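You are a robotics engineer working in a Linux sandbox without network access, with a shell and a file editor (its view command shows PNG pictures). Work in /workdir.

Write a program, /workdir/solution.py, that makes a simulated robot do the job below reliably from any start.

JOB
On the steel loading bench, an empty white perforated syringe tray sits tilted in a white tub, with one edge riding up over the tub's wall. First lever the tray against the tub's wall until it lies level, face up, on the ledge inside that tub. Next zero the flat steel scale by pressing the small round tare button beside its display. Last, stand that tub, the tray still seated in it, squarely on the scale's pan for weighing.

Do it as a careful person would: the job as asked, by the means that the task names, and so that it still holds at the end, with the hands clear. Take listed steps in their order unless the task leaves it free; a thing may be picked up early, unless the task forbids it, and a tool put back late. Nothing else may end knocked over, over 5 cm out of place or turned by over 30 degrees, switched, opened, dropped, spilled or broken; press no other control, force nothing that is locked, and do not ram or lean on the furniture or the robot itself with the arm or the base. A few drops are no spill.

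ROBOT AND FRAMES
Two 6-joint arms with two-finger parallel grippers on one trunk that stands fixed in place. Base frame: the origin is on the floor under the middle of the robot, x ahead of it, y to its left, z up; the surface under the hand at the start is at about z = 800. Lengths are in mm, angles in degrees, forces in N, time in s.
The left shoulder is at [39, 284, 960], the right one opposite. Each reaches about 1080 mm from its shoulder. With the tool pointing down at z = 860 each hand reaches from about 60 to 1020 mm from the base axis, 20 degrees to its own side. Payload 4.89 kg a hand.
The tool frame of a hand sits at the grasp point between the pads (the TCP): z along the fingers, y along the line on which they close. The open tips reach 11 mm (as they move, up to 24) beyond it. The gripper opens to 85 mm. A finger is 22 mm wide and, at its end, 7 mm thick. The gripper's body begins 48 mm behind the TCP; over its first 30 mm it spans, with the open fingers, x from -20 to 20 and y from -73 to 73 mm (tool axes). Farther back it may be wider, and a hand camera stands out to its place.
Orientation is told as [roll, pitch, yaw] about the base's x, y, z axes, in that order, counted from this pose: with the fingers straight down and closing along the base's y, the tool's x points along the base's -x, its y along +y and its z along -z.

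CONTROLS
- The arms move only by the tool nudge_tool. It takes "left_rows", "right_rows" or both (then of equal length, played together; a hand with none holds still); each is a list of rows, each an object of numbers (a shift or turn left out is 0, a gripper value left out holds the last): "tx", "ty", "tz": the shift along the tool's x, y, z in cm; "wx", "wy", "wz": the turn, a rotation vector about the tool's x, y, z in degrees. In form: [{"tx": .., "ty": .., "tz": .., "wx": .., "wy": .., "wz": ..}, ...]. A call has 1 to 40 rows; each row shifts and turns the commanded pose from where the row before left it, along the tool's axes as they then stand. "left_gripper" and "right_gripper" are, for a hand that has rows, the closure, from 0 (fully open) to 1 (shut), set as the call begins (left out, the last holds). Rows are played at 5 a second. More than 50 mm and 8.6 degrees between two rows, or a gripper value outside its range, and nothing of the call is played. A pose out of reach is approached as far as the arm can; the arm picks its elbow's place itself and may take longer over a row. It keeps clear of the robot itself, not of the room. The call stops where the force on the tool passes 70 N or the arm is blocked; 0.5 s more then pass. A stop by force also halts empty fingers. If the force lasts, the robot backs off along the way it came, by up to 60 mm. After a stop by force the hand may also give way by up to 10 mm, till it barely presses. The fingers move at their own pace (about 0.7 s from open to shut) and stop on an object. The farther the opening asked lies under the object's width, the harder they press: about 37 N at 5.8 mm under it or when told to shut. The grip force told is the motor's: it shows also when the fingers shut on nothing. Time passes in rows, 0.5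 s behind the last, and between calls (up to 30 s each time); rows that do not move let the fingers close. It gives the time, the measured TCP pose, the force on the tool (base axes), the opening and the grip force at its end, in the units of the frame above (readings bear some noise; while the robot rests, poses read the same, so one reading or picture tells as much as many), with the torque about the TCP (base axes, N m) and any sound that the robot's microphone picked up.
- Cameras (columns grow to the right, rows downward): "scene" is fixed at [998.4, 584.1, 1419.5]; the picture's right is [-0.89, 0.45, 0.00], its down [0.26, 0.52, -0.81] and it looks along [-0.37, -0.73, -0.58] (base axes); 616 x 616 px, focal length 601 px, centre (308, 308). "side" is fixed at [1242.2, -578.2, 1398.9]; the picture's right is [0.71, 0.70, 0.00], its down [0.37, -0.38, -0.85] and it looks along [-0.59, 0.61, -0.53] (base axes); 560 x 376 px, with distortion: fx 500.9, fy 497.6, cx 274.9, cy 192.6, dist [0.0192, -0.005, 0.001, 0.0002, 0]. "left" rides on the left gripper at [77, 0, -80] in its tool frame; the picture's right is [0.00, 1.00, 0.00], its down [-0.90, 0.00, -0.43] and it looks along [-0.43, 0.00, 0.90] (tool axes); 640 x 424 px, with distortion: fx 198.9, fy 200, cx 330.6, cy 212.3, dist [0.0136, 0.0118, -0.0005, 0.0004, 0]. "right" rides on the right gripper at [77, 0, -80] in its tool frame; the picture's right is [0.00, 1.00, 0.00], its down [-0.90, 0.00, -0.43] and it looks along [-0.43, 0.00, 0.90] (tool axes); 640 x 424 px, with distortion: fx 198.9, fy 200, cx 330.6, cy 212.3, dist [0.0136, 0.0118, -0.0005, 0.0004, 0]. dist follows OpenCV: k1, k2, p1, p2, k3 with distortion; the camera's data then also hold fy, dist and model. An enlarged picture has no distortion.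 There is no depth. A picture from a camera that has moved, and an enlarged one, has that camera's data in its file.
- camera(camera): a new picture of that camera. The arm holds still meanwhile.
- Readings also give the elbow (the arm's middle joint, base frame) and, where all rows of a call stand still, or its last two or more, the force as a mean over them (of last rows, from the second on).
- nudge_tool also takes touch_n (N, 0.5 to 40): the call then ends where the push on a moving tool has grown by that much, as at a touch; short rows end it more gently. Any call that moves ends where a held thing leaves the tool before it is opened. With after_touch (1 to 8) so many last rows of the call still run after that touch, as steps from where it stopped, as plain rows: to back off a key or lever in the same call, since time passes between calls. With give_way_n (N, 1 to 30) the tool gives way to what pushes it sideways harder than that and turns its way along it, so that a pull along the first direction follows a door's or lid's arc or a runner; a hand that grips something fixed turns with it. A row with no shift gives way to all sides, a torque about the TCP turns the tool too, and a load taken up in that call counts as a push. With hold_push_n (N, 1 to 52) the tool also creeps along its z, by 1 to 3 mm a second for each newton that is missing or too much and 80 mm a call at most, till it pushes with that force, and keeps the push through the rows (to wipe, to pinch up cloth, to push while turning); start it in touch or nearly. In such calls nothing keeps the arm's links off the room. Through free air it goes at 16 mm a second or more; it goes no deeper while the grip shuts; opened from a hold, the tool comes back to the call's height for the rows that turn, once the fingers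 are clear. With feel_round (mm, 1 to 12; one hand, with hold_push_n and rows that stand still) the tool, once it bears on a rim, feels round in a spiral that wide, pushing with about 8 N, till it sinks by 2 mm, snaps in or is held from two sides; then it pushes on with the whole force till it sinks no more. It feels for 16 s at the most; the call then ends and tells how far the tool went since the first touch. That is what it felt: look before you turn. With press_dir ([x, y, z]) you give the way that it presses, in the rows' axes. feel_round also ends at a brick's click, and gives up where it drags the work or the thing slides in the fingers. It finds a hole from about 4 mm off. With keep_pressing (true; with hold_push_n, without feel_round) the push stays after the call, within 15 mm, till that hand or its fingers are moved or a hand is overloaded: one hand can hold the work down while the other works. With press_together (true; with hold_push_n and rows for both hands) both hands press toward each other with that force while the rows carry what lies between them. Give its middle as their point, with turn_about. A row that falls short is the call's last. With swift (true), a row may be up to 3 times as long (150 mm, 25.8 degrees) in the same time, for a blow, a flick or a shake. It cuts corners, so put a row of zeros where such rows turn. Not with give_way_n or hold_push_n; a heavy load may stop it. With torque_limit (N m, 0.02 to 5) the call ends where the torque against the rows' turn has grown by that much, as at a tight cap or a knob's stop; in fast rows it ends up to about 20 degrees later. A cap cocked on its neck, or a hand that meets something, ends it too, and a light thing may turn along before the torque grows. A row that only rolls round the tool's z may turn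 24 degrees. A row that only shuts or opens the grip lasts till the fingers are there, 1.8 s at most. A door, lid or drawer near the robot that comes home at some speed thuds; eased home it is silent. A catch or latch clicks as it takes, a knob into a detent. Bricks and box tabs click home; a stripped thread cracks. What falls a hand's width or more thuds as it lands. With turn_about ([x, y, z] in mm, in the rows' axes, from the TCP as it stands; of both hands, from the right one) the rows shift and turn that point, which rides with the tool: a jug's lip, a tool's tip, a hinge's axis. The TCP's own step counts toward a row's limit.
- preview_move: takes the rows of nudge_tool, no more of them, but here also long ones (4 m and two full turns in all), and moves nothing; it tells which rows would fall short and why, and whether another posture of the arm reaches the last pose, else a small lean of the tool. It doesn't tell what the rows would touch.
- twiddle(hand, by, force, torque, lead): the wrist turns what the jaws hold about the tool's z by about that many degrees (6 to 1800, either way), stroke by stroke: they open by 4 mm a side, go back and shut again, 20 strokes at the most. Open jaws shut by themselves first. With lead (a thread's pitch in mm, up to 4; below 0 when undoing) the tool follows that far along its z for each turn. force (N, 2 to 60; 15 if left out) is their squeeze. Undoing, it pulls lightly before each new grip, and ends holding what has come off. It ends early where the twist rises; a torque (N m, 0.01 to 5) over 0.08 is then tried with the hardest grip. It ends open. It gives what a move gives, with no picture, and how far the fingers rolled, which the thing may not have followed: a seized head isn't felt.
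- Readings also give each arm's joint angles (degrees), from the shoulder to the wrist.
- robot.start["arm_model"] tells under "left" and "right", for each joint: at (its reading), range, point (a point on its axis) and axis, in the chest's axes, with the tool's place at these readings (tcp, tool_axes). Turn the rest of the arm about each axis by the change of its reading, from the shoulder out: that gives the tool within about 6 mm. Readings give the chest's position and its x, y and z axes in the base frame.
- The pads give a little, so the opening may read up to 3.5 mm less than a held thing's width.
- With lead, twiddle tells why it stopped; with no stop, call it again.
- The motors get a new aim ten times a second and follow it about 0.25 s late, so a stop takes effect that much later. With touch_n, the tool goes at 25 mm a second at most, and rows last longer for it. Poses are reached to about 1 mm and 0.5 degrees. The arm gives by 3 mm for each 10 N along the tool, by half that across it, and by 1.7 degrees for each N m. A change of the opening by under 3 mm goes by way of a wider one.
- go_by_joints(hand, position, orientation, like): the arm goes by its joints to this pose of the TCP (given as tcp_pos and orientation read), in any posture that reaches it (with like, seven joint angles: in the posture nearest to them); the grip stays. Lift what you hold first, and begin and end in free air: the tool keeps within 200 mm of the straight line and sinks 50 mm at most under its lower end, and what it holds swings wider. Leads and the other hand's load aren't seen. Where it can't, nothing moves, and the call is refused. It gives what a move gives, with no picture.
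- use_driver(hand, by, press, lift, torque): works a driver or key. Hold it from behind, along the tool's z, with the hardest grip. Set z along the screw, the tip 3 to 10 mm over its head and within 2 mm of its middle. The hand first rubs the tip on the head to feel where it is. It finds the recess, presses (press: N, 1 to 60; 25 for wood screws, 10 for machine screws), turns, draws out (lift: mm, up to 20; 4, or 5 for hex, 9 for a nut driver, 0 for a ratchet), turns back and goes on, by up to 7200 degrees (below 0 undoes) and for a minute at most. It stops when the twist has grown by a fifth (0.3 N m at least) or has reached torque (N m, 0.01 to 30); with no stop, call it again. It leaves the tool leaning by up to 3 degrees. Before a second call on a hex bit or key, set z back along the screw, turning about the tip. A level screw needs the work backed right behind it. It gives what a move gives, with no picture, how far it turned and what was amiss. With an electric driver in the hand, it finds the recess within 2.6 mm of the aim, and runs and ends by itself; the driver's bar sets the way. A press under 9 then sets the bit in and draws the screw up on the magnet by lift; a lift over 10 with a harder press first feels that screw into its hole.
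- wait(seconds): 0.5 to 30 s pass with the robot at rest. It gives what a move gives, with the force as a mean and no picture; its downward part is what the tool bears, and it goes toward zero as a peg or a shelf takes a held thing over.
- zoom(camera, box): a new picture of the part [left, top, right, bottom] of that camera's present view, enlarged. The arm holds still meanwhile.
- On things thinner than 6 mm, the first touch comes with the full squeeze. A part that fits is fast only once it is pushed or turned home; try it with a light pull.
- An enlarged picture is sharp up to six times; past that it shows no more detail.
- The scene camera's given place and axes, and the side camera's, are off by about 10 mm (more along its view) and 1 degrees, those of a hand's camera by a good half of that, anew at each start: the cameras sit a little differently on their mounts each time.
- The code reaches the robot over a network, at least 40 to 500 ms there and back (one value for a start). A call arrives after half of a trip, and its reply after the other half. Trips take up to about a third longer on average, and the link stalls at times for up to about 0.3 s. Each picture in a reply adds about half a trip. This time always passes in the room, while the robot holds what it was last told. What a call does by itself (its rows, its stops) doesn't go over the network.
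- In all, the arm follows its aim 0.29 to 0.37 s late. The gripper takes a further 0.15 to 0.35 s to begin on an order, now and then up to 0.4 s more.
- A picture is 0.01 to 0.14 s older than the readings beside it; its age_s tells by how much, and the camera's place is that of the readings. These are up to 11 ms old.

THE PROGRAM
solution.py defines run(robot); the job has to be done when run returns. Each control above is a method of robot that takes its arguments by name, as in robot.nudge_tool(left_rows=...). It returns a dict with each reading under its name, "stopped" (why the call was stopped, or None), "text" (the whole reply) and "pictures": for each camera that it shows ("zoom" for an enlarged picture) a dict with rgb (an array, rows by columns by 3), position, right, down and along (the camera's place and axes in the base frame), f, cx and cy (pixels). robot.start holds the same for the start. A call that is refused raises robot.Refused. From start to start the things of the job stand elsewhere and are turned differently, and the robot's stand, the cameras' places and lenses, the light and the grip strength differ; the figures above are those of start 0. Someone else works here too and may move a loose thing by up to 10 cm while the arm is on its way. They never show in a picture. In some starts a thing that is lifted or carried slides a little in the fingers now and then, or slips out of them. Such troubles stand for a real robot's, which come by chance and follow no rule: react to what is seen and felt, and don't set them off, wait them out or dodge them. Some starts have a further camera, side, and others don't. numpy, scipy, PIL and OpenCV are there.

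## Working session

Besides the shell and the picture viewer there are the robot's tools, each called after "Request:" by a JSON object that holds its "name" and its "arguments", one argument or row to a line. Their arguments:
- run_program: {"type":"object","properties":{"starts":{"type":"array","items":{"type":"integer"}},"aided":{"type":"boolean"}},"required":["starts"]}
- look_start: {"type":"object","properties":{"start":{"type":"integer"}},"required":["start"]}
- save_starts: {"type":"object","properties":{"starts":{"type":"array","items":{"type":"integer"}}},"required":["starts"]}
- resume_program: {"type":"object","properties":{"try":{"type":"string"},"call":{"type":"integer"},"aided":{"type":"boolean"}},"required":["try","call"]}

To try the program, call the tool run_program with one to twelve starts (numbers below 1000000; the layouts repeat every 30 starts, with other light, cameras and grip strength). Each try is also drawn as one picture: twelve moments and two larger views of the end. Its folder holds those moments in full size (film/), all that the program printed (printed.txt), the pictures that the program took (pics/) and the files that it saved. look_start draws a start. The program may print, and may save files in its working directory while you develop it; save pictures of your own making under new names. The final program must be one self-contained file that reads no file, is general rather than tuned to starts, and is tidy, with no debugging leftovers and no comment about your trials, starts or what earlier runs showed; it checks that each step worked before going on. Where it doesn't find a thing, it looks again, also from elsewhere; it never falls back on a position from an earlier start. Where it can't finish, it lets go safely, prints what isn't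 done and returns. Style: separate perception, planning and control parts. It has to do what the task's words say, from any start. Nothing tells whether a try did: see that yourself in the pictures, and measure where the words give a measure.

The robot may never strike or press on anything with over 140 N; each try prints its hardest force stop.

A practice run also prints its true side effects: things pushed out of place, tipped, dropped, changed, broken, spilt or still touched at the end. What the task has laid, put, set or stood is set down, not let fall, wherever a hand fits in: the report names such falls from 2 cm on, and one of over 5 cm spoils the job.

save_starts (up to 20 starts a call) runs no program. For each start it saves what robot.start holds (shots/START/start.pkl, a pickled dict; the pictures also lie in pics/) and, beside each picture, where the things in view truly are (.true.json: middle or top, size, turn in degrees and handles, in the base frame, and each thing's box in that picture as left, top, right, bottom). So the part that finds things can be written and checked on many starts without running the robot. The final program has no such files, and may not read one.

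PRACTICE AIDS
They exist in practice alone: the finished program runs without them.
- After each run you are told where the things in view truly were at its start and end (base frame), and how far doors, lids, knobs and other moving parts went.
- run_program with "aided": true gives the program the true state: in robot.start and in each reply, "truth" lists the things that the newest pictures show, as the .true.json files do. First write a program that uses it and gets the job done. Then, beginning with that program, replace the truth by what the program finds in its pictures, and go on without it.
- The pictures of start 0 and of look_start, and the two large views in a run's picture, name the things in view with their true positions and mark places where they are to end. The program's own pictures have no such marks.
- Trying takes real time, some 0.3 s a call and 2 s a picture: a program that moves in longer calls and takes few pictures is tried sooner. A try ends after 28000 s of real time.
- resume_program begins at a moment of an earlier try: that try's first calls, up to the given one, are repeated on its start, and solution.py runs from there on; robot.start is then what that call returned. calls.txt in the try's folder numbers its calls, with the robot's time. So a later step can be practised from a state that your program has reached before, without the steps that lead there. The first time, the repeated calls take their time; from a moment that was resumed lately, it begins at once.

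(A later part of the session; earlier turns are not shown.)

Request:
{"name": "run_program", "arguments": {
  "starts": [21,22,23,24,25,26,27,28,29],
  "aided": true
}}

```text
start 21: the program ran to its end; ended at 157 s after 82 calls; force stops 0; side effects: none; picture: runs/018_start21/film.png
truly, at the start (base frame, mm): empty syringe tray middle [509.0, -218.0, 900.0], turned -112.0 degrees; seat of tub A438 top [475.0, -300.0, 866.0], turned -112.0 degrees; tare button middle [810.0, 42.0, 819.0], slid to -0.0 (shut 0.0, open 2.0); empty syringe tub middle [475.0, -300.0, 848.0], turned -112.0 degrees; kitchen scale pan top [954.0, 120.0, 818.0], turned -90.0 degrees; sponge middle [626.0, 150.0, 816.0]; magnifying glass middle [631.0, 345.0, 809.0], turned -85.0 degrees; tip cap middle [677.0, -684.0, 808.0], turned -87.0 degrees
truly, at the end (base frame, mm): empty syringe tray middle [955.0, 120.0, 893.0], turned -180.0 degrees; seat of tub A438 top [952.0, 120.0, 884.0], turned -180.0 degrees; tare button middle [810.0, 42.0, 819.0], slid to -0.0 (shut 0.0, open 2.0); empty syringe tub middle [952.0, 120.0, 866.0], turned -180.0 degrees; kitchen scale pan top [954.0, 120.0, 818.0], turned -90.0 degrees; tip cap middle [677.0, -684.0, 808.0], turned -87.0 degrees; tip cap middle [677.0, -711.0, 808.0], turned -92.0 degrees; wiping cloth middle [728.0, 568.0, 801.0], its own corners [[625.0, 668.0, 803.0], [626.0, 471.0, 801.0], [824.0, 471.0, 801.0], [823.0, 668.0, 802.0]], 100% lying open
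truly, parts that move: tare button slides from 0 (shut) to 2 (open) mm: -0 at the start, -0 to -0 on the way, -0 at the end
The tray is seated, the scale is zeroed and the tub stands on its pan.

start 22: the program ran to its end; ended at 160 s after 91 calls; force stops 0; side effects: none; picture: runs/018_start22/film.png
truly, at the start (base frame, mm): empty syringe tray middle [534.0, -306.0, 900.0], turned 105.0 degrees; seat of tub A438 top [510.0, -220.0, 866.0], turned 105.0 degrees; tare button middle [699.0, 92.0, 819.0], slid to -0.0 (shut 0.0, open 2.0); empty syringe tub middle [510.0, -220.0, 848.0], turned 105.0 degrees; kitchen scale pan top [843.0, 170.0, 818.0], turned -90.0 degrees; sponge middle [515.0, 200.0, 816.0]; tip cap middle [577.0, -633.0, 808.0], turned -87.0 degrees; sound sample syringe middle [611.0, -632.0, 809.0], turned -87.0 degrees; tip cap middle [577.0, -661.0, 808.0], turned -92.0 degrees; sound sample syringe middle [611.0, -662.0, 809.0], turned -92.0 degrees; steel sample dish middle [610.0, -680.0, 811.0], turned -90.0 degrees; tip cap middle [577.0, -698.0, 808.0], turned -88.0 degrees; marker cap middle [822.0, -137.0, 808.0], turned 8.0 degrees; sound sample syringe middle [611.0, -697.0, 809.0], turned -88.0 degrees
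truly, at the end (base frame, mm): empty syringe tray middle [843.0, 171.0, 893.0], turned -180.0 degrees; seat of tub A438 top [844.0, 170.0, 884.0], turned -180.0 degrees; tare button middle [699.0, 92.0, 819.0], slid to -0.0 (shut 0.0, open 2.0); empty syringe tub middle [844.0, 170.0, 866.0], turned -180.0 degrees; kitchen scale pan top [843.0, 170.0, 818.0], turned -90.0 degrees; tip cap middle [577.0, -633.0, 808.0], turned -87.0 degrees; tip cap middle [577.0, -661.0, 808.0], turned -92.0 degrees; sound sample syringe middle [611.0, -632.0, 809.0], turned -87.0 degrees; tip cap middle [577.0, -698.0, 808.0], turned -88.0 degrees; sound sample syringe middle [611.0, -662.0, 809.0], turned -92.0 degrees; magnifying glass middle [520.0, 395.0, 809.0], turned -85.0 degrees; tip cap middle [578.0, -724.0, 808.0], turned -94.0 degrees; steel sample dish middle [610.0, -680.0, 811.0], turned -90.0 degrees; sound sample syringe middle [611.0, -697.0, 809.0], turned -88.0 degrees; wiping cloth middle [628.0, 618.0, 801.0], its own corners [[525.0, 718.0, 803.0], [526.0, 521.0, 801.0], [724.0, 521.0, 801.0], [723.0, 719.0, 802.0]], 100% lying open; cracked sample syringe middle [611.0, -727.0, 809.0], turned -94.0 degrees
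truly, parts that move: tare button slides from 0 (shut) to 2 (open) mm: -0 at the start, -0 to -0 on the way, -0 at the end
The tray is seated, the scale is zeroed and the tub stands on its pan.

start 23: the program ran to its end; ended at 159 s after 85 calls; force stops 0; side effects: none; picture: runs/018_start23/film.png
truly, at the start (base frame, mm): empty syringe tray middle [669.0, -242.0, 900.0], turned -147.0 degrees; seat of tub A438 top [595.0, -291.0, 866.0], turned -147.0 degrees; tare button middle [765.0, 92.0, 819.0], slid to -0.0 (shut 0.0, open 2.0); empty syringe tub middle [595.0, -291.0, 848.0], turned -147.0 degrees; kitchen scale pan top [909.0, 170.0, 818.0], turned -90.0 degrees; sponge middle [581.0, 200.0, 816.0]; sound sample syringe middle [661.0, -632.0, 809.0], turned -87.0 degrees; tip cap middle [627.0, -634.0, 808.0], turned -87.0 degrees; tip cap middle [627.0, -661.0, 808.0], turned -92.0 degrees; sound sample syringe middle [661.0, -662.0, 809.0], turned -92.0 degrees; steel sample dish middle [660.0, -680.0, 811.0], turned -90.0 degrees; magnifying glass middle [586.0, 395.0, 809.0], turned -85.0 degrees; sound sample syringe middle [661.0, -697.0, 809.0], turned -88.0 degrees; tip cap middle [627.0, -698.0, 808.0], turned -88.0 degrees
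truly, at the end (base frame, mm): empty syringe tray middle [911.0, 169.0, 893.0], turned 180.0 degrees; seat of tub A438 top [911.0, 169.0, 884.0], turned 180.0 degrees; tare button middle [765.0, 92.0, 819.0], slid to -0.0 (shut 0.0, open 2.0); empty syringe tub middle [911.0, 169.0, 866.0], turned 180.0 degrees; kitchen scale pan top [909.0, 170.0, 818.0], turned -90.0 degrees; tip cap middle [627.0, -634.0, 808.0], turned -87.0 degrees; tip cap middle [627.0, -661.0, 808.0], turned -92.0 degrees; tip cap middle [627.0, -698.0, 808.0], turned -88.0 degrees; sound sample syringe middle [661.0, -632.0, 809.0], turned -87.0 degrees; magnifying glass middle [586.0, 395.0, 809.0], turned -85.0 degrees; tip cap middle [627.0, -725.0, 808.0], turned -94.0 degrees; sound sample syringe middle [661.0, -662.0, 809.0], turned -92.0 degrees; steel sample dish middle [660.0, -680.0, 811.0], turned -90.0 degrees; wiping cloth middle [678.0, 618.0, 801.0], its own corners [[575.0, 718.0, 803.0], [576.0, 521.0, 801.0], [774.0, 521.0, 801.0], [773.0, 718.0, 802.0]], 100% lying open; sound sample syringe middle [661.0, -697.0, 809.0], turned -88.0 degrees; cracked sample syringe middle [661.0, -727.0, 809.0], turned -94.0 degrees
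truly, parts that move: tare button slides from 0 (shut) to 2 (open) mm: -0 at the start, -0 to -0 on the way, -0 at the end
The tray is seated, the scale is zeroed and the tub stands on its pan.

start 24: the program ran to its end; ended at 178 s after 88 calls; force stops 0; side effects: none; picture: runs/018_start24/film.png
truly, at the start (base frame, mm): empty syringe tray middle [536.0, -357.0, 900.0], turned 115.0 degrees; seat of tub A438 top [498.0, -277.0, 866.0], turned 115.0 degrees; tare button middle [744.0, 50.0, 819.0], slid to -0.0 (shut 0.0, open 2.0); empty syringe tub middle [498.0, -277.0, 848.0], turned 115.0 degrees; kitchen scale pan top [888.0, 128.0, 818.0], turned -90.0 degrees; sponge middle [560.0, 158.0, 816.0]; tip cap middle [577.0, -633.0, 808.0], turned -87.0 degrees; sound sample syringe middle [611.0, -632.0, 809.0], turned -87.0 degrees; tip cap middle [577.0, -661.0, 808.0], turned -92.0 degrees; sound sample syringe middle [611.0, -662.0, 809.0], turned -92.0 degrees; steel sample dish middle [610.0, -680.0, 811.0], turned -90.0 degrees; tip cap middle [577.0, -698.0, 808.0], turned -88.0 degrees; sound sample syringe middle [611.0, -697.0, 809.0], turned -88.0 degrees; tip cap middle [578.0, -724.0, 808.0], turned -94.0 degrees; cracked sample syringe middle [611.0, -727.0, 809.0], turned -94.0 degrees; felt marker middle [815.0, -84.0, 808.0], turned 8.0 degrees
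truly, at the end (base frame, mm): empty syringe tray middle [889.0, 129.0, 893.0], turned -180.0 degrees; seat of tub A438 top [888.0, 130.0, 884.0], turned -180.0 degrees; tare button middle [744.0, 50.0, 819.0], slid to -0.0 (shut 0.0, open 2.0); empty syringe tub middle [888.0, 130.0, 866.0], turned -180.0 degrees; kitchen scale pan top [888.0, 128.0, 818.0], turned -90.0 degrees; tip cap middle [577.0, -633.0, 808.0], turned -87.0 degrees; tip cap middle [577.0, -661.0, 808.0], turned -92.0 degrees; sound sample syringe middle [611.0, -632.0, 809.0], turned -87.0 degrees; tip cap middle [577.0, -698.0, 808.0], turned -88.0 degrees; sound sample syringe middle [611.0, -662.0, 809.0], turned -92.0 degrees; tip cap middle [578.0, -724.0, 808.0], turned -94.0 degrees; steel sample dish middle [610.0, -680.0, 811.0], turned -90.0 degrees; wiping cloth middle [628.0, 618.0, 801.0], its own corners [[525.0, 718.0, 803.0], [526.0, 521.0, 801.0], [724.0, 521.0, 801.0], [723.0, 719.0, 802.0]], 100% lying open; sound sample syringe middle [611.0, -697.0, 809.0], turned -88.0 degrees; cracked sample syringe middle [611.0, -727.0, 809.0], turned -94.0 degrees; magnifying glass middle [565.0, 353.0, 809.0], turned -85.0 degrees
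truly, parts that move: tare button slides from 0 (shut) to 2 (open) mm: -0 at the start, -0 to -0 on the way, -0 at the end
The tray is seated, the scale is zeroed and the tub stands on its pan.

start 25: the program ran to its end; ended at 171 s after 85 calls; force stops 0; side effects: none; picture: runs/018_start25/film.png
truly, at the start (base frame, mm): empty syringe tray middle [710.0, -222.0, 900.0], turned 87.0 degrees; seat of tub A438 top [714.0, -133.0, 866.0], turned 88.0 degrees; tare button middle [805.0, 92.0, 819.0], slid to -0.0 (shut 0.0, open 2.0); empty syringe tub middle [714.0, -133.0, 848.0], turned 88.0 degrees; kitchen scale pan top [949.0, 170.0, 818.0], turned -90.0 degrees; sponge middle [621.0, 200.0, 816.0]; magnifying glass middle [626.0, 395.0, 809.0], turned -85.0 degrees; batch card middle [741.0, 420.0, 800.0], turned -86.0 degrees
truly, at the end (base frame, mm): empty syringe tray middle [947.0, 171.0, 893.0], turned 0.0 degrees; seat of tub A438 top [950.0, 171.0, 884.0], turned 0.0 degrees; tare button middle [805.0, 92.0, 819.0], slid to -0.0 (shut 0.0, open 2.0); empty syringe tub middle [950.0, 171.0, 866.0], turned 0.0 degrees; kitchen scale pan top [949.0, 170.0, 818.0], turned -90.0 degrees; magnifying glass middle [626.0, 395.0, 809.0], turned -85.0 degrees; tip cap middle [677.0, -698.0, 808.0], turned -88.0 degrees; sound sample syringe middle [711.0, -632.0, 809.0], turned -87.0 degrees
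truly, parts that move: tare button slides from 0 (shut) to 2 (open) mm: -0 at the start, -0 to -0 on the way, -0 at the end; spray bottle trigger turns from 0 (shut) to 20 (open) degrees: -0 at the start, -0 to -0 on the way, -0 at the end
The tray is seated, the scale is zeroed and the tub stands on its pan.

start 26: the program ran to its end; ended at 157 s after 85 calls; force stops 0; side effects: none; picture: runs/018_start26/film.png
truly, at the start (base frame, mm): empty syringe tray middle [494.0, -155.0, 900.0], turned -29.0 degrees; seat of tub A438 top [572.0, -197.0, 866.0], turned -29.0 degrees; tare button middle [794.0, 59.0, 819.0], slid to -0.0 (shut 0.0, open 2.0); empty syringe tub middle [572.0, -197.0, 848.0], turned -29.0 degrees; kitchen scale pan top [938.0, 137.0, 818.0], turned -90.0 degrees; sponge middle [610.0, 167.0, 816.0]; magnifying glass middle [615.0, 362.0, 809.0], turned -85.0 degrees; batch card middle [730.0, 387.0, 800.0], turned -86.0 degrees
truly, at the end (base frame, mm): empty syringe tray middle [938.0, 135.0, 893.0], turned 0.0 degrees; seat of tub A438 top [940.0, 137.0, 884.0], turned 0.0 degrees; tare button middle [794.0, 59.0, 819.0], slid to -0.0 (shut 0.0, open 2.0); empty syringe tub middle [940.0, 137.0, 866.0], turned 0.0 degrees; kitchen scale pan top [938.0, 137.0, 818.0], turned -90.0 degrees; tip cap middle [627.0, -634.0, 808.0], turned -87.0 degrees; tip cap middle [627.0, -661.0, 808.0], turned -92.0 degrees; tip cap middle [627.0, -698.0, 808.0], turned -88.0 degrees; sound sample syringe middle [661.0, -632.0, 809.0], turned -87.0 degrees; tip cap middle [627.0, -725.0, 808.0], turned -94.0 degrees; sound sample syringe middle [661.0, -662.0, 809.0], turned -92.0 degrees; steel sample dish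 middle [660.0, -680.0, 811.0], turned -90.0 degrees; wiping cloth middle [678.0, 618.0, 801.0], its own corners [[575.0, 718.0, 803.0], [576.0, 521.0, 801.0], [774.0, 521.0, 801.0], [773.0, 718.0, 802.0]], 100% lying open; sound sample syringe middle [661.0, -697.0, 809.0], turned -88.0 degrees; cracked sample syringe middle [661.0, -727.0, 809.0], turned -94.0 degrees; magnifying glass middle [615.0, 362.0, 809.0], turned -85.0 degrees
truly, parts that move: tare button slides from 0 (shut) to 2 (open) mm: -0 at the start, -0 to -0 on the way, -0 at the end; spray bottle trigger turns from 0 (shut) to 20 (open) degrees: -0 at the start, -0 to -0 on the way, -0 at the end
The tray is seated, the scale is zeroed and the tub stands on its pan.

start 27: the program ran to its end; ended at 150 s after 85 calls; force stops 0; side effects: none; picture: runs/018_start27/film.png
truly, at the start (base frame, mm): empty syringe tray middle [420.0, -211.0, 900.0], turned 52.0 degrees; seat of tub A438 top [475.0, -141.0, 866.0], turned 52.0 degrees; tare button middle [724.0, 92.0, 819.0], slid to -0.0 (shut 0.0, open 2.0); empty syringe tub middle [475.0, -141.0, 848.0], turned 52.0 degrees; kitchen scale pan top [868.0, 170.0, 818.0], turned -90.0 degrees; sponge middle [540.0, 200.0, 816.0]; magnifying glass middle [545.0, 395.0, 809.0], turned -85.0 degrees; batch card middle [660.0, 420.0, 800.0], turned -86.0 degrees; tip cap middle [577.0, -634.0, 808.0], turned -87.0 degrees
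truly, at the end (base frame, mm): empty syringe tray middle [869.0, 171.0, 893.0], turned 0.0 degrees; seat of tub A438 top [871.0, 171.0, 884.0], turned 0.0 degrees; tare button middle [724.0, 92.0, 819.0], slid to -0.0 (shut 0.0, open 2.0); empty syringe tub middle [871.0, 171.0, 866.0], turned 0.0 degrees; kitchen scale pan top [868.0, 170.0, 818.0], turned -90.0 degrees; tip cap middle [577.0, -634.0, 808.0], turned -87.0 degrees; tip cap middle [577.0, -661.0, 808.0], turned -92.0 degrees; sound sample syringe middle [611.0, -632.0, 809.0], turned -87.0 degrees; tip cap middle [577.0, -698.0, 808.0], turned -88.0 degrees; sound sample syringe middle [611.0, -662.0, 809.0], turned -92.0 degrees; wiping cloth middle [628.0, 618.0, 801.0], its own corners [[525.0, 718.0, 803.0], [526.0, 521.0, 801.0], [724.0, 521.0, 801.0], [723.0, 718.0, 802.0]], 100% lying open; tip cap middle [577.0, -725.0, 808.0], turned -94.0 degrees; magnifying glass middle [545.0, 395.0, 809.0], turned -85.0 degrees; steel sample dish middle [610.0, -680.0, 811.0], turned -90.0 degrees; sound sample syringe middle [611.0, -697.0, 809.0], turned -88.0 degrees; cracked sample syringe middle [611.0, -727.0, 809.0], turned -94.0 degrees
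truly, parts that move: tare button slides from 0 (shut) to 2 (open) mm: -0 at the start, -0 to -0 on the way, -0 at the end; spray bottle trigger turns from 0 (shut) to 20 (open) degrees: -0 at the start, -0 to -0 on the way, -0 at the end
The tray is seated, the scale is zeroed and the tub stands on its pan.

start 28: the program ran to its end; ended at 165 s after 85 calls; force stops 0; side effects: none; picture: runs/018_start28/film.png
truly, at the start (base frame, mm): empty syringe tray middle [446.0, -179.0, 900.0], turned -55.0 degrees; seat of tub A438 top [496.0, -252.0, 866.0], turned -55.0 degrees; tare button middle [779.0, 92.0, 819.0], slid to -0.0 (shut 0.0, open 2.0); empty syringe tub middle [496.0, -252.0, 848.0], turned -55.0 degrees; kitchen scale pan top [923.0, 170.0, 818.0], turned -90.0 degrees; sponge middle [595.0, 200.0, 816.0]; tip cap middle [627.0, -634.0, 808.0], turned -87.0 degrees; sound sample syringe middle [661.0, -632.0, 809.0], turned -87.0 degrees; magnifying glass middle [600.0, 395.0, 809.0], turned -85.0 degrees; tip cap middle [627.0, -661.0, 808.0], turned -92.0 degrees; sound sample syringe middle [661.0, -662.0, 809.0], turned -92.0 degrees; steel sample dish middle [660.0, -680.0, 811.0], turned -90.0 degrees; tip cap middle [627.0, -698.0, 808.0], turned -88.0 degrees; sound sample syringe middle [661.0, -697.0, 809.0], turned -88.0 degrees
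truly, at the end (base frame, mm): empty syringe tray middle [922.0, 174.0, 893.0], turned 0.0 degrees; seat of tub A438 top [924.0, 173.0, 884.0], turned 0.0 degrees; tare button middle [779.0, 92.0, 819.0], slid to -0.0 (shut 0.0, open 2.0); empty syringe tub middle [924.0, 173.0, 866.0], turned 0.0 degrees; kitchen scale pan top [923.0, 170.0, 818.0], turned -90.0 degrees; tip cap middle [627.0, -634.0, 808.0], turned -87.0 degrees; tip cap middle [627.0, -661.0, 808.0], turned -92.0 degrees; tip cap middle [627.0, -698.0, 808.0], turned -88.0 degrees; sound sample syringe middle [661.0, -632.0, 809.0], turned -87.0 degrees; magnifying glass middle [600.0, 395.0, 809.0], turned -85.0 degrees; tip cap middle [627.0, -725.0, 808.0], turned -94.0 degrees; sound sample syringe middle [661.0, -662.0, 809.0], turned -92.0 degrees; wiping cloth middle [678.0, 618.0, 801.0], its own corners [[575.0, 718.0, 803.0], [576.0, 521.0, 801.0], [774.0, 521.0, 801.0], [773.0, 718.0, 802.0]], 100% lying open; steel sample dish middle [660.0, -680.0, 811.0], turned -90.0 degrees; sound sample syringe middle [661.0, -697.0, 809.0], turned -88.0 degrees; cracked sample syringe middle [661.0, -727.0, 809.0], turned -94.0 degrees
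truly, parts that move: tare button slides from 0 (shut) to 2 (open) mm: -0 at the start, -0 to -0 on the way, -0 at the end
The tray is seated, the scale is zeroed and the tub stands on its pan.

start 29: the program ran to its end; ended at 138 s after 82 calls; force stops 0; side effects: none; picture: runs/018_start29/film.png
truly, at the start (base frame, mm): empty syringe tray middle [483.0, -295.0, 900.0], turned 75.0 degrees; seat of tub A438 top [506.0, -209.0, 866.0], turned 75.0 degrees; tare button middle [744.0, 5.0, 819.0], slid to -0.0 (shut 0.0, open 2.0); empty syringe tub middle [506.0, -209.0, 848.0], turned 75.0 degrees; kitchen scale pan top [888.0, 83.0, 818.0], turned -90.0 degrees; sponge middle [560.0, 113.0, 816.0]; marker cap middle [822.0, -187.0, 808.0], turned 8.0 degrees; magnifying glass middle [565.0, 308.0, 809.0], turned -85.0 degrees
truly, at the end (base frame, mm): empty syringe tray middle [889.0, 84.0, 893.0], turned 0.0 degrees; seat of tub A438 top [891.0, 85.0, 884.0], turned 0.0 degrees; tare button middle [744.0, 5.0, 819.0], slid to -0.0 (shut 0.0, open 2.0); empty syringe tub middle [891.0, 85.0, 866.0], turned 0.0 degrees; kitchen scale pan top [888.0, 83.0, 818.0], turned -90.0 degrees; tip cap middle [577.0, -684.0, 808.0], turned -87.0 degrees; tip cap middle [577.0, -711.0, 808.0], turned -92.0 degrees; wiping cloth middle [628.0, 568.0, 801.0], its own corners [[525.0, 668.0, 803.0], [526.0, 471.0, 801.0], [724.0, 471.0, 801.0], [723.0, 668.0, 802.0]], 100% lying open; sound sample syringe middle [611.0, -682.0, 809.0], turned -87.0 degrees; tip cap middle [577.0, -748.0, 808.0], turned -88.0 degrees; sound sample syringe middle [611.0, -712.0, 809.0], turned -92.0 degrees; steel sample dish middle [610.0, -730.0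, 811.0], turned -90.0 degrees; tip cap middle [577.0, -775.0, 808.0], turned -94.0 degrees; sound sample syringe middle [611.0, -747.0, 809.0], turned -88.0 degrees; cracked sample syringe middle [611.0, -777.0, 809.0], turned -94.0 degrees
truly, parts that move: tare button slides from 0 (shut) to 2 (open) mm: -0 at the start, -0 to -0 on the way, -0 at the end
The tray is seated, the scale is zeroed and the tub stands on its pan.
```

```bash
cd /workdir && python3 summ.py 018
```

```text
018_start21 1:475,-300,848,-112,0 | LEVER | 33:click | PRESS | 49:475,-301,894,-113,0 | 52:529,-195,895,-129,0 | 55:583,-91,895,-146,0 | 58:637,15,895,-163,0 | 61:692,120,895,-180,0 | 65:822,120,895,-180,0 | 68:953,120,894,-180,0 | 70:953,120,875,-180,0 | 71:STOP row 16 (left hand): touch | 71:952,120,866,-180,0 | CARRY The tray is seated, the scale is zeroed and the tub stands on its pan.

018_start22 1:510,-220,848,105,0 | LEVER | 33:click | PRESS | 49:513,-217,889,106,3 | SLID | 52:510,-218,895,105,0 | 55:534,-90,893,130,0 | 58:560,39,892,155,1 | SLID | 64:584,167,895,-180,0 | SLID | 67:584,170,894,-180,0 | 71:713,171,895,-180,0 | 74:844,169,891,-180,2 | SLID | 77:844,171,894,-180,0 | 79:843,170,874,180,0 | 80:STOP row 13 (left hand): touch | 80:844,170,867,-180,0 | CARRY The tray is seated, the scale is zeroed and the tub stands on its pan.

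018_start23 1:595,-291,848,-147,0 | LEVER | 33:click | PRESS | 46:STOP row 8 (left hand): touch | 49:596,-294,892,-146,0 | SLID | 55:608,-176,895,-155,1 | 58:623,-61,894,-163,0 | 61:636,56,895,-172,0 | 64:650,171,894,-180,0 | 68:780,171,894,-180,0 | 71:912,170,893,180,1 | 73:912,170,873,180,0 | 74:STOP row 13 (right hand): touch | 74:911,169,866,180,0 | CARRY The tray is seated, the scale is zeroed and the tub stands on its pan.

018_start24 1:498,-277,848,115,0 | LEVER | 33:click | PRESS | 47:495,-276,848,115,0 | 49:495,-276,894,115,0 | SLID | 52:498,-275,895,115,0 | 55:530,-174,896,131,0 | 58:563,-72,894,148,0 | 61:594,30,895,164,1 | 64:626,131,894,180,1 | 68:757,131,894,-180,1 | SLID | 74:887,129,892,-180,0 | 76:888,128,870,-180,1 | 77:STOP row 5 (left hand): touch | 78:888,130,866,-180,0 | CARRY The tray is seated, the scale is zeroed and the tub stands on its pan.

018_start25 1:714,-133,848,88,0 | LEVER | 33:click | PRESS | 46:STOP row 7 (right hand): touch | 49:713,-134,888,88,0 | SLID | 52:712,-133,896,87,0 | 55:706,-32,895,58,1 | 58:698,69,894,28,1 | 61:692,171,891,0,1 | SLID | 64:691,171,894,0,0 | 68:820,170,895,0,0 | 71:951,171,895,0,0 | 73:951,171,876,0,0 | 74:STOP row 15 (left hand): touch | 74:950,171,866,0,0 | CARRY The tray is seated, the scale is zeroed and the tub stands on its pan.

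018_start26 1:572,-197,848,-29,0 | LEVER | 33:click | PRESS | 49:574,-199,893,-28,0 | 52:610,-86,891,-19,0 | 55:646,24,891,-10,0 | SLID | 58:645,26,894,-9,0 | 61:679,139,893,0,1 | 65:809,139,895,0,0 | 68:939,140,895,0,1 | SLID | 73:940,138,873,0,1 | 74:STOP row 12 (left hand): touch | 74:940,138,867,0,0 | CARRY The tray is seated, the scale is zeroed and the tub stands on its pan.

018_start27 1:475,-141,848,52,0 | LEVER | 33:click | PRESS | 49:476,-142,894,52,0 | 52:523,-38,891,35,1 | SLID | 55:521,-36,894,35,0 | 58:566,66,893,17,0 | 61:612,169,893,1,0 | 65:741,170,893,1,0 | 68:871,172,890,0,1 | SLID | 71:871,172,894,0,0 | 73:871,172,874,0,0 | 74:STOP row 14 (left hand): touch | 74:871,171,867,0,0 | CARRY The tray is seated, the scale is zeroed and the tub stands on its pan.

018_start28 1:496,-252,848,-55,0 | LEVER | 33:click | PRESS | 49:496,-252,893,-56,0 | 52:538,-147,894,-42,0 | 55:579,-41,892,-28,1 | SLID | 61:623,66,893,-14,0 | 64:665,171,892,1,1 | 68:794,171,893,0,1 | 71:924,172,894,0,0 | 73:925,172,874,0,1 | 74:STOP row 12 (left hand): touch | 74:924,172,868,0,1 | CARRY The tray is seated, the scale is zeroed and the tub stands on its pan.

018_start29 1:506,-209,848,75,0 | LEVER | 33:click | PRESS | 49:507,-207,895,75,0 | 52:548,-110,892,50,1 | 55:591,-14,890,26,0 | SLID | 58:589,-13,894,25,0 | 61:630,85,894,0,1 | 65:760,86,894,1,1 | 68:890,86,893,0,1 | 70:890,86,872,0,1 | 71:STOP row 11 (right hand): touch | 71:891,85,867,0,0 | CARRY The tray is seated, the scale is zeroed and the tub stands on its pan.
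```

```bash
cd /workdir && ls && cat mk.sh && wc -l src/*.py && sh mk.sh final && wc -l solution.py && tail -30 solution.py
```

```text
core.py
dev_suffix.py
edit.py
geo1.py
geo2.py
lg.sh
lib0.py
mk.sh
mont.py
pics
runs
shots
solution.py
src
start0
summ.py
t2.py
t3.py
t4.py
t5.py
t6.py
t7.py
t8.py
t9.py
t_plan.py
t_scale.py
t_tray.py
tmp
tools_common.py
x_cal.py
x_carry.py
x_reach.py
x_sc.py
x_tip.py
cd /workdir; cat src/*.py > core.py; if [ "$1" = final ]; then cp core.py solution.py; else cat core.py dev_suffix.py $1 > solution.py; fi; python3 -c "import core"
  152 src/a_head.py
  288 src/b_perc.py
   87 src/c_scale.py
  238 src/d_plan.py
  307 src/e_ctrl.py
  173 src/f_job.py
 1245 total
1245 solution.py
            for _ in range(3):
                if not carrier.move(waypoint):
                    return False
                seen = self.eyes.glance_at_tray(tray_in(waypoint), [*HANDS, *self.eyes.fixed])
                if seen is None or not carrier.allow_for_slide(tub_under(seen)):
                    break
        return True

    def put_down(self, carrier):
        carrier.set_down(self.scale[2, 3])
        self.tray = tray_in(level_pose(carrier.pose(), self.scale[2, 3]))
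        carrier.let_go()


def run(robot):
    job = Job(robot)
    steps = {"seating the tray": job.seat_tray, "zeroing the scale": job.tare_scale,
             "standing the tub on the pan": job.weigh_tub}
    for index, step in enumerate(steps.values()):
        try:
            step()
        except (Failure, robot.Refused) as trouble:
            print(f"Not done: {', '.join(list(steps)[index:])} ({trouble}).")
            break
    else:
        print("The tray is seated, the scale is zeroed and the tub stands on its pan.")
    try:
        job.hands.park()
    except (Failure, robot.Refused) as trouble:
        print(f"Not done: drawing the hands back ({trouble}).")
```

```bash
cd /workdir && cat src/a_head.py src/b_perc.py
```

```text
"""Seat a tilted syringe tray in its tub, tare the scale, and stand the tub on the pan.

Perception  finds the tray by its pattern of holes, which also serves to calibrate the
            cameras, and the scale by its button, its display and its outline.
Planning    turns those poses into tool poses that the arms can reach.
Control     plays the poses as rows, and Job runs the steps and checks each of them.

Lengths are in mm, angles in degrees and forces in N. A pose is a 4 x 4 matrix.
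"""
import itertools
from collections import namedtuple

import cv2
import numpy as np
from scipy import ndimage
from scipy.optimize import least_squares
from scipy.spatial import cKDTree
from scipy.spatial.distance import cdist
from scipy.spatial.transform import Rotation

# ======================================================================================
# Dimensions
# ======================================================================================

HANDS = ("left", "right")
NOMINAL_BENCH_Z = 800.0

# Tray: a thin plate under a perforated block. Origin in the middle of the block's top,
# x along its length and, while it is tilted, downhill.
TRAY_HALF_LENGTH = 120.0
TRAY_HEIGHT = 19.0
BLOCK_HALF_LENGTH = 102.5
BLOCK_HEIGHT = 15.0
HOLE_RADIUS = 4.8
HOLE_PITCH = np.array([10.13, 11.62])
HOLE_GRID = (20, 16)                  # a chequerboard: every other site is a hole

# Tub: origin in the middle of its underside, x along its length.
LEDGE_HEIGHT = 66.0
SEATED_HEIGHT = LEDGE_HEIGHT + TRAY_HEIGHT
RIM_HEIGHT = 97.0
TUB_INNER_HALF_LENGTH = 124.0
RIM_HALF_SPACING = 115.3              # to the middle of the flange on a long wall

# Scale: origin in the middle of the pan's top, x pointing away from the display.
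SCALE_HEIGHT = 18.0
SCALE_OUTLINE = (-178.0, 142.0, -120.0, 120.0)
DISPLAY_OUTLINE = (-156.0, -132.0, -30.0, 30.0)
DISPLAY_MIDDLE = np.array([-144.0, 0.0, 0.0])
BUTTON = np.array([-144.0, -78.0, 0.0])
BUTTON_HEIGHT = 3.0
BUTTON_RADIUS = 9.0

# Gripper, in the tool frame.
TIP_REACH = 24.0
FINGER_HALF_WIDTH = 11.0
FULL_OPENING = 85.0
HAND_CAMERA_AT = np.array([77.0, 0.0, -80.0])
HAND_CAMERA_PITCH = 25.5


# ======================================================================================
# Geometry
# ======================================================================================

def shift(x=0.0, y=0.0, z=0.0):
    pose = np.eye(4)
    pose[:3, 3] = x, y, z
    return pose


def turn(axes, angles):
    pose = np.eye(4)
    pose[:3, :3] = Rotation.from_euler(axes, angles, degrees=True).as_matrix()
    return pose


def from_vector(vector):
    """The pose for a shift and a rotation vector."""
    pose = shift(*vector[:3])
    pose[:3, :3] = Rotation.from_rotvec(vector[3:6], degrees=True).as_matrix()
    return pose


def to_vector(pose):
    return np.r_[pose[:3, 3], Rotation.from_matrix(pose[:3, :3]).as_rotvec(degrees=True)]


def between(first, second):
    """The second pose in the frame of the first."""
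    return np.linalg.inv(first) @ second


def separation(first, second):
    """The distance and the angle between two poses."""
    vector = to_vector(between(first, second))
    return np.linalg.norm(vector[:3]), np.linalg.norm(vector[3:])


def differ(first, second, distance, angle):
    return bool(np.any(np.greater(separation(first, second), (distance, angle))))


def apply(pose, points):
    return np.asarray(points, float) @ pose[:3, :3].T + pose[:3, 3]


def yaw_of(pose):
    return np.degrees(np.arctan2(pose[1, 0], pose[0, 0]))


def tilt_of(pose):
    return np.degrees(np.arccos(np.clip(pose[2, 2], -1.0, 1.0)))


def wrapped(angle, period=360.0):
    return (angle + period / 2) % period - period / 2


def level_pose(pose, height):
    """The pose laid level at this height."""
    return shift(pose[0, 3], pose[1, 3], height) @ turn("z", yaw_of(pose))


def blend(first, second, share):
    return first @ from_vector(share * to_vector(between(first, second)))


def step_count(first, second, stride, swing):
    distance, angle = separation(first, second)
    return max(1, int(np.ceil(max(distance / stride, angle / swing))))


def subdivide(waypoints, stride, swing):
    """Evenly spaced poses through the waypoints, without the first one."""
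    poses = []
    for first, second in zip(waypoints, waypoints[1:]):
        count = step_count(first, second, stride, swing)
        poses += [blend(first, second, (index + 1) / count) for index in range(count)]
    return poses


def nearest_on_path(waypoints, pose):
    candidates = waypoints[:1] + subdivide(waypoints, 0.5, 0.2)
    return min(candidates, key=lambda candidate: np.linalg.norm(np.multiply(separation(candidate, pose), (1.0, 2.0))))


TOOL_DOWN = turn("y", 180)
HALF_TURN = turn("z", 180)
HAND_CAMERA = shift(*HAND_CAMERA_AT) @ turn("y", -HAND_CAMERA_PITCH) @ turn("z", 90)


# ======================================================================================
# Perception
# ======================================================================================

# A tray in one view: how many holes were seen, and those that were measured, with their pixels.
Sighting = namedtuple("Sighting", "view pose count holes pixels")


class View:
    """An undistorted picture and the pose of the camera that took it."""

    def __init__(self, camera, picture, mount):
        self.camera = camera
        self.matrix = np.array([[picture["f"], 0.0, picture["cx"] - 0.5],
                                [0.0, picture.get("fy", picture["f"]), picture["cy"] - 0.5],
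                                [0.0, 0.0, 1.0]])
        rgb = np.ascontiguousarray(picture["rgb"], dtype=np.uint8)
        if picture.get("dist") is not None:
            rgb = cv2.undistort(rgb, self.matrix, np.array(picture["dist"], float))
        self.log_rgb = np.log(rgb.astype(np.float32) + 20.0)
        self.stated_pose = shift(*picture["position"])
        axes = np.array([picture["right"], picture["down"], picture["along"]], float).T
        self.stated_pose[:3, :3] = Rotation.from_matrix(axes).as_matrix()
        self.pose = self.stated_pose @ mount

    def project(self, points, camera_pose=None):
        pose = self.pose if camera_pose is None else camera_pose
        rays = apply(np.linalg.inv(pose), points) @ self.matrix.T
        pixels = rays[..., :2] / np.maximum(rays[..., 2:], 1.0)
        return np.where(rays[..., 2:] > 1.0, pixels, -1000.0)

    def contains(self, pixels):
        height, width = self.log_rgb.shape[:2]
        return np.all((pixels > 2) & (pixels < [width - 3, height - 3]), axis=-1)


class Patch:
    """A view redrawn on the xy plane of a frame; rows run along x, columns along y."""

    def __init__(self, view, frame, half_size, step):
        self.frame, self.step = frame, step
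        self.middle = np.ceil(np.broadcast_to(half_size, 2) / step).astype(int)
        cells = np.stack(np.indices(2 * self.middle + 1), axis=-1)
        pixels = view.project(apply(frame, self.points(cells))).astype(np.float32)
        self.seen = view.contains(pixels)
        self.colour = cv2.remap(view.log_rgb, np.clip(pixels, -10, 10000), None,
                                cv2.INTER_LINEAR, borderMode=cv2.BORDER_REPLICATE)
        self.grey = self.colour.mean(axis=2)

    def points(self, cells):
        flat = (np.asarray(cells) - self.middle) * self.step
        return np.concatenate([flat, np.zeros_like(flat[..., :1])], axis=-1)

    def cells(self, points):
        return np.asarray(points)[..., :2] / self.step + self.middle

    def sample(self, image, points):
        coordinates = np.moveaxis(self.cells(points), -1, 0)
        return ndimage.map_coordinates(image, coordinates, order=1, output=float)

    def blurred(self, image, sigma):
        return cv2.GaussianBlur(image, (0, 0), sigma / self.step)

    def edges(self, image, softness):
        """Gradients along x and y, scaled so that any clear edge counts about 1."""
        along_x, along_y = np.gradient(self.blurred(image, max(0.5, 0.7 * self.step)), self.step)
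        strength = np.hypot(along_x, along_y)
        nearby = ndimage.maximum_filter(strength, 2 * int(np.ceil(1.5 / self.step)) + 1)
        weight = (self.seen / (nearby + softness)).astype(np.float32)
        return along_x * weight, along_y * weight

    def dark_discs(self, radius):
        """How well the outline of a dark disc fits round each cell, up to 1."""
        reach = int(np.ceil((radius + 2.0) / self.step))
        x, y = np.mgrid[-reach:reach + 1, -reach:reach + 1] * self.step
        distance = np.hypot(x, y) + 1e-6
        ring = np.exp(-0.5 * ((distance - radius) / max(0.35, 0.6 * self.step)) ** 2)
        ring /= ring.sum() * distance
        along_x, along_y = self.edges(self.grey, 0.04)
        return cv2.filter2D(along_x, -1, ring * x) + cv2.filter2D(along_y, -1, ring * y)

    def peaks(self, image, spacing, least):
        """Local maxima as points of the plane, the strongest first."""
        highest = ndimage.maximum_filter(image, 2 * int(spacing / self.step) + 1)
        cells = np.argwhere((image == highest) & (image > least) & self.seen)
        return self.points(cells[np.argsort(-image[tuple(cells.T)])])

    def peak_near(self, image, point, reach):
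        """The sub-cell place and height of the maximum near a point; height 0 if none."""
        size = int(np.ceil(reach / self.step))
        corner = np.round(self.cells(point)).astype(int) - size
        window = image[corner[0]:corner[0] + 2 * size + 1, corner[1]:corner[1] + 2 * size + 1]
        row, column = np.unravel_index(np.argmax(window), window.shape)
        if not (0 < row < 2 * size and 0 < column < 2 * size):
            return point, 0.0
        lines = window[row - 1:row + 2, column], window[row, column - 1:column + 2]
        fine = [0.5 * (a - c) / (a - 2 * b + c - 1e-9) for a, b, c in lines]
        return self.points(corner + [row, column] + np.array(fine)), window[row, column]


# ---- The tray ------------------------------------------------------------------------

def site_points(sites):
    flat = np.asarray(sites) * HOLE_PITCH
    return np.concatenate([flat, np.zeros_like(flat[..., :1])], axis=-1)


GRID_MIDDLE = (np.array(HOLE_GRID) - 1) / 2
HOLES = site_points([site - GRID_MIDDLE for site in np.ndindex(HOLE_GRID) if sum(site) % 2 == 0])


def mapped(homography, points):
    return cv2.perspectiveTransform(np.asarray(points, float)[None], homography)[0]


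def lattice_basis(spots, tree, index):
    """Two steps that lead from a spot to further spots both ways, or None."""
    offsets = spots[tree.query(spots[index], k=7)[1][1:]] - spots[index]
    mirrored = tree.query(spots[index] - offsets)[0] < 2.5
    steps = offsets[mirrored & (np.linalg.norm(offsets, axis=1) < 24.0)]
    for first, second in itertools.combinations(steps, 2):
        area = np.linalg.det([first, second])
        if 0.45 < abs(area) / (2 * HOLE_PITCH.prod()) < 1.9:
            return first, second * np.sign(area)
    return None


def grow_lattice(spots, origin, basis):
    """The indices and whole-number coordinates of the spots that continue a lattice."""
    to_lattice = np.linalg.inv(np.vstack([np.column_stack([*basis, origin]), [0, 0, 1]]))
    for radius in (1.5, 2.3, 3.3, 4.5, 6.0, 8.0, 11.0, 15.0, 20.0):
        exact = mapped(to_lattice, spots)
        whole = np.round(exact)
        members = np.flatnonzero((np.linalg.norm(exact - whole, axis=1) < 0.2)
                                 & (np.linalg.norm(whole, axis=1) < radius))
        members = members[(cdist(whole[members], whole[members]) < 1.5).sum(axis=1) > 3]
        if len(members) < 7:
            return None
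        to_lattice = cv2.findHomography(spots[members], whole[members])[0]
        if to_lattice is None:
            return None
    return members, whole[members]


def find_lattices(patch):
    """Regular fields of dark spots, each as (points in the base frame, coordinates)."""
    darkness = patch.blurred(patch.grey, 6.0) - patch.blurred(patch.grey, 2.5)
    points = patch.peaks(darkness, 4.0, 0.025)
    if len(points) < 30:
        return
    spots = points[:, :2]
    tree, used = cKDTree(spots), np.zeros(len(spots), bool)
    for index in range(len(spots)):
        basis = None if used[index] else lattice_basis(spots, tree, index)
        grown = grow_lattice(spots, spots[index], basis) if basis else None
        if grown and len(grown[0]) >= 25 and used[grown[0]].mean() < 0.7:
            used[grown[0]] = True
            yield apply(patch.frame, points[grown[0]]), grown[1]


def fit_pose(view, pose, holes, pixels):
    """The pose, near the given one, that puts the holes on their pixels, and each miss."""
    def misses(vector):
        return (view.project(apply(pose @ from_vector(vector), holes)) - pixels).ravel()

    fit = least_squares(misses, np.zeros(6), loss="soft_l1", f_scale=0.5, max_nfev=30)
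    pose = pose @ from_vector(fit.x)
    depth = apply(between(view.pose, pose), holes)[:, 2]
    return pose, np.linalg.norm(fit.fun.reshape(-1, 2), axis=1) * depth / view.matrix[0, 0]


def lattice_poses(view, points, coordinates):
    """The plausible poses of a tray that shows this lattice, with a hole at the origin."""
    pixels = view.project(points)
    coordinates = coordinates - np.round(coordinates.mean(axis=0))
    for entries in itertools.product((-1, 0, 1), repeat=4):
        change = np.reshape(entries, (2, 2))
        if entries[:2] < (0, 0) or round(np.linalg.det(change)) != 1:
            continue
        holes = site_points(coordinates @ change @ [[1, -1], [1, 1]])
        affine = np.linalg.lstsq(holes + [0, 0, 1], points, rcond=None)[0]
        if np.linalg.cond(affine[:2, :2]) > 2.0:
            continue
        yaw = np.degrees(np.arctan2(affine[0, 1] - affine[1, 0], affine[0, 0] + affine[1, 1]))
        pose, misses = fit_pose(view, shift(*affine[2]) @ turn("z", yaw), holes, pixels)
        if np.median(misses) < 1.5 and tilt_of(pose) < 30 and abs(pose[2, 3] - affine[2, 2]) < 65:
            yield pose


def centre_pattern(view, pose):
    """Slides a lattice pose by whole holes onto the tray's middle; None if that is unclear."""
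    patch = Patch(view, pose, 230.0, 1.0)
    sites = np.stack(np.mgrid[-21:22, -18:19], axis=-1)
    points = site_points(sites)
    is_site = sites.sum(axis=-1) % 2 == 0
    discs = ndimage.maximum_filter(patch.dark_discs(HOLE_RADIUS), 5)
    is_hole = is_site & (patch.sample(discs, points) > 0.33)
    if is_hole.sum() < 30:
        return None
    light = patch.sample(ndimage.maximum_filter(patch.grey, 13), points)
    in_plain_view = (patch.sample(patch.seen * 1.0, points) > 0.5) & (
        patch.sample(ndimage.minimum_filter(patch.grey, 7), points) > np.median(light[is_hole]) - 0.9)
    votes = np.where(is_hole, 1.0, -0.6 * (is_site & in_plain_view))
    totals = np.lib.stride_tricks.sliding_window_view(votes, HOLE_GRID).sum(axis=(2, 3))
    totals[~is_site[:totals.shape[0], :totals.shape[1]]] = -np.inf
    second, best = np.sort(totals, axis=None)[-2:]
    if best < 30 or best - second < 2.0:
        return None
    corner = sites[np.unravel_index(np.argmax(totals), totals.shape)]
    return pose @ shift(*site_points(corner + GRID_MIDDLE))


def seen_through(view, pose):
    """Which holes the camera looks through: they show as crescents and are hard to centre."""
    rays = between(pose, view.pose)[:3, 3] - HOLES
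    return np.linalg.norm(rays[:, :2], axis=1) * TRAY_HEIGHT < 2 * HOLE_RADIUS * rays[:, 2]


def refine_tray(view, pose):
    """Measures each hole near where the pose expects it; a Sighting, or None."""
    for reach in (3.0, 1.5):
        patch = Patch(view, pose, 112.0, 0.4)
        discs = patch.dark_discs(HOLE_RADIUS)
        places, fits = map(np.array, zip(*(patch.peak_near(discs, hole, reach) for hole in HOLES)))
        clear = fits > max(0.3, 0.75 * np.percentile(fits, 85))
        if clear.sum() < 30:
            return None
        dark = clear & ~seen_through(view, pose)
        used = dark if dark.sum() >= 50 else clear
        holes, pixels = HOLES[used], view.project(apply(pose, places[used]))
        pose, misses = fit_pose(view, pose, holes, pixels)
    close = misses < 0.7
    if close.sum() < 30 or close.mean() < 0.7:
        return None
    return Sighting(view, pose, int(clear.sum() * close.mean()), holes[close], pixels[close])


def find_trays(view, near, half_size):
    """All trays that the view shows round a point, the best seen first."""
    sightings = []
    for points, coordinates in find_lattices(Patch(view, shift(*near), half_size, 1.0)):
        for pose in lattice_poses(view, points, coordinates):
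            centred = centre_pattern(view, pose)
            sighting = None if centred is None else refine_tray(view, centred)
            if sighting:
                sightings.append(sighting)
    distinct = []
    for sighting in sorted(sightings, key=lambda sighting: -sighting.count):
        if all(separation(sighting.pose, other.pose)[0] > 200 for other in distinct):
            distinct.append(sighting)
    return distinct


def facing(sighting, direction):
    """The tray looks the same after a half turn: picks the end that points this way."""
    if sighting.pose[:3, 0] @ direction >= 0:
        return sighting
    return sighting._replace(pose=sighting.pose @ HALF_TURN, holes=-sighting.holes)


def calibrate(sightings):
    """Fits one tray pose and each camera's mount to the sightings.

    Gives the pose and the mounts, or None if the views disagree or leave the pose open.
    """
    guess = sightings[0].pose
    sightings = [facing(sighting, guess[:3, 0]) for sighting in sightings]
    cameras = sorted({sighting.view.camera for sighting in sightings})
    leeway = np.tile([20.0, 20.0, 20.0, 2.0, 2.0, 2.0], len(cameras))

    def unpack(vector):
        poses = [from_vector(part) for part in vector.reshape(-1, 6)]
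        return guess @ poses[0], dict(zip(cameras, poses[1:]))

    def misses(vector):
        pose, mounts = unpack(vector)
        return [view.project(apply(pose, holes), view.stated_pose @ mounts[view.camera]) - pixels
                for view, _, _, holes, pixels in sightings]

    def residuals(vector):
        return np.concatenate([np.concatenate(misses(vector)).ravel(), vector[6:] / leeway])

    fit = least_squares(residuals, np.zeros(6 + len(leeway)), loss="soft_l1", f_scale=0.5, max_nfev=60)
    worst_view = max(np.median(np.linalg.norm(miss, axis=1)) for miss in misses(fit.x))
    mm_per_pixel = np.sqrt(np.trace(np.linalg.pinv(fit.jac.T @ fit.jac)[:3, :3]))
    return unpack(fit.x) if worst_view < 1.0 and mm_per_pixel < 4.0 else None
```

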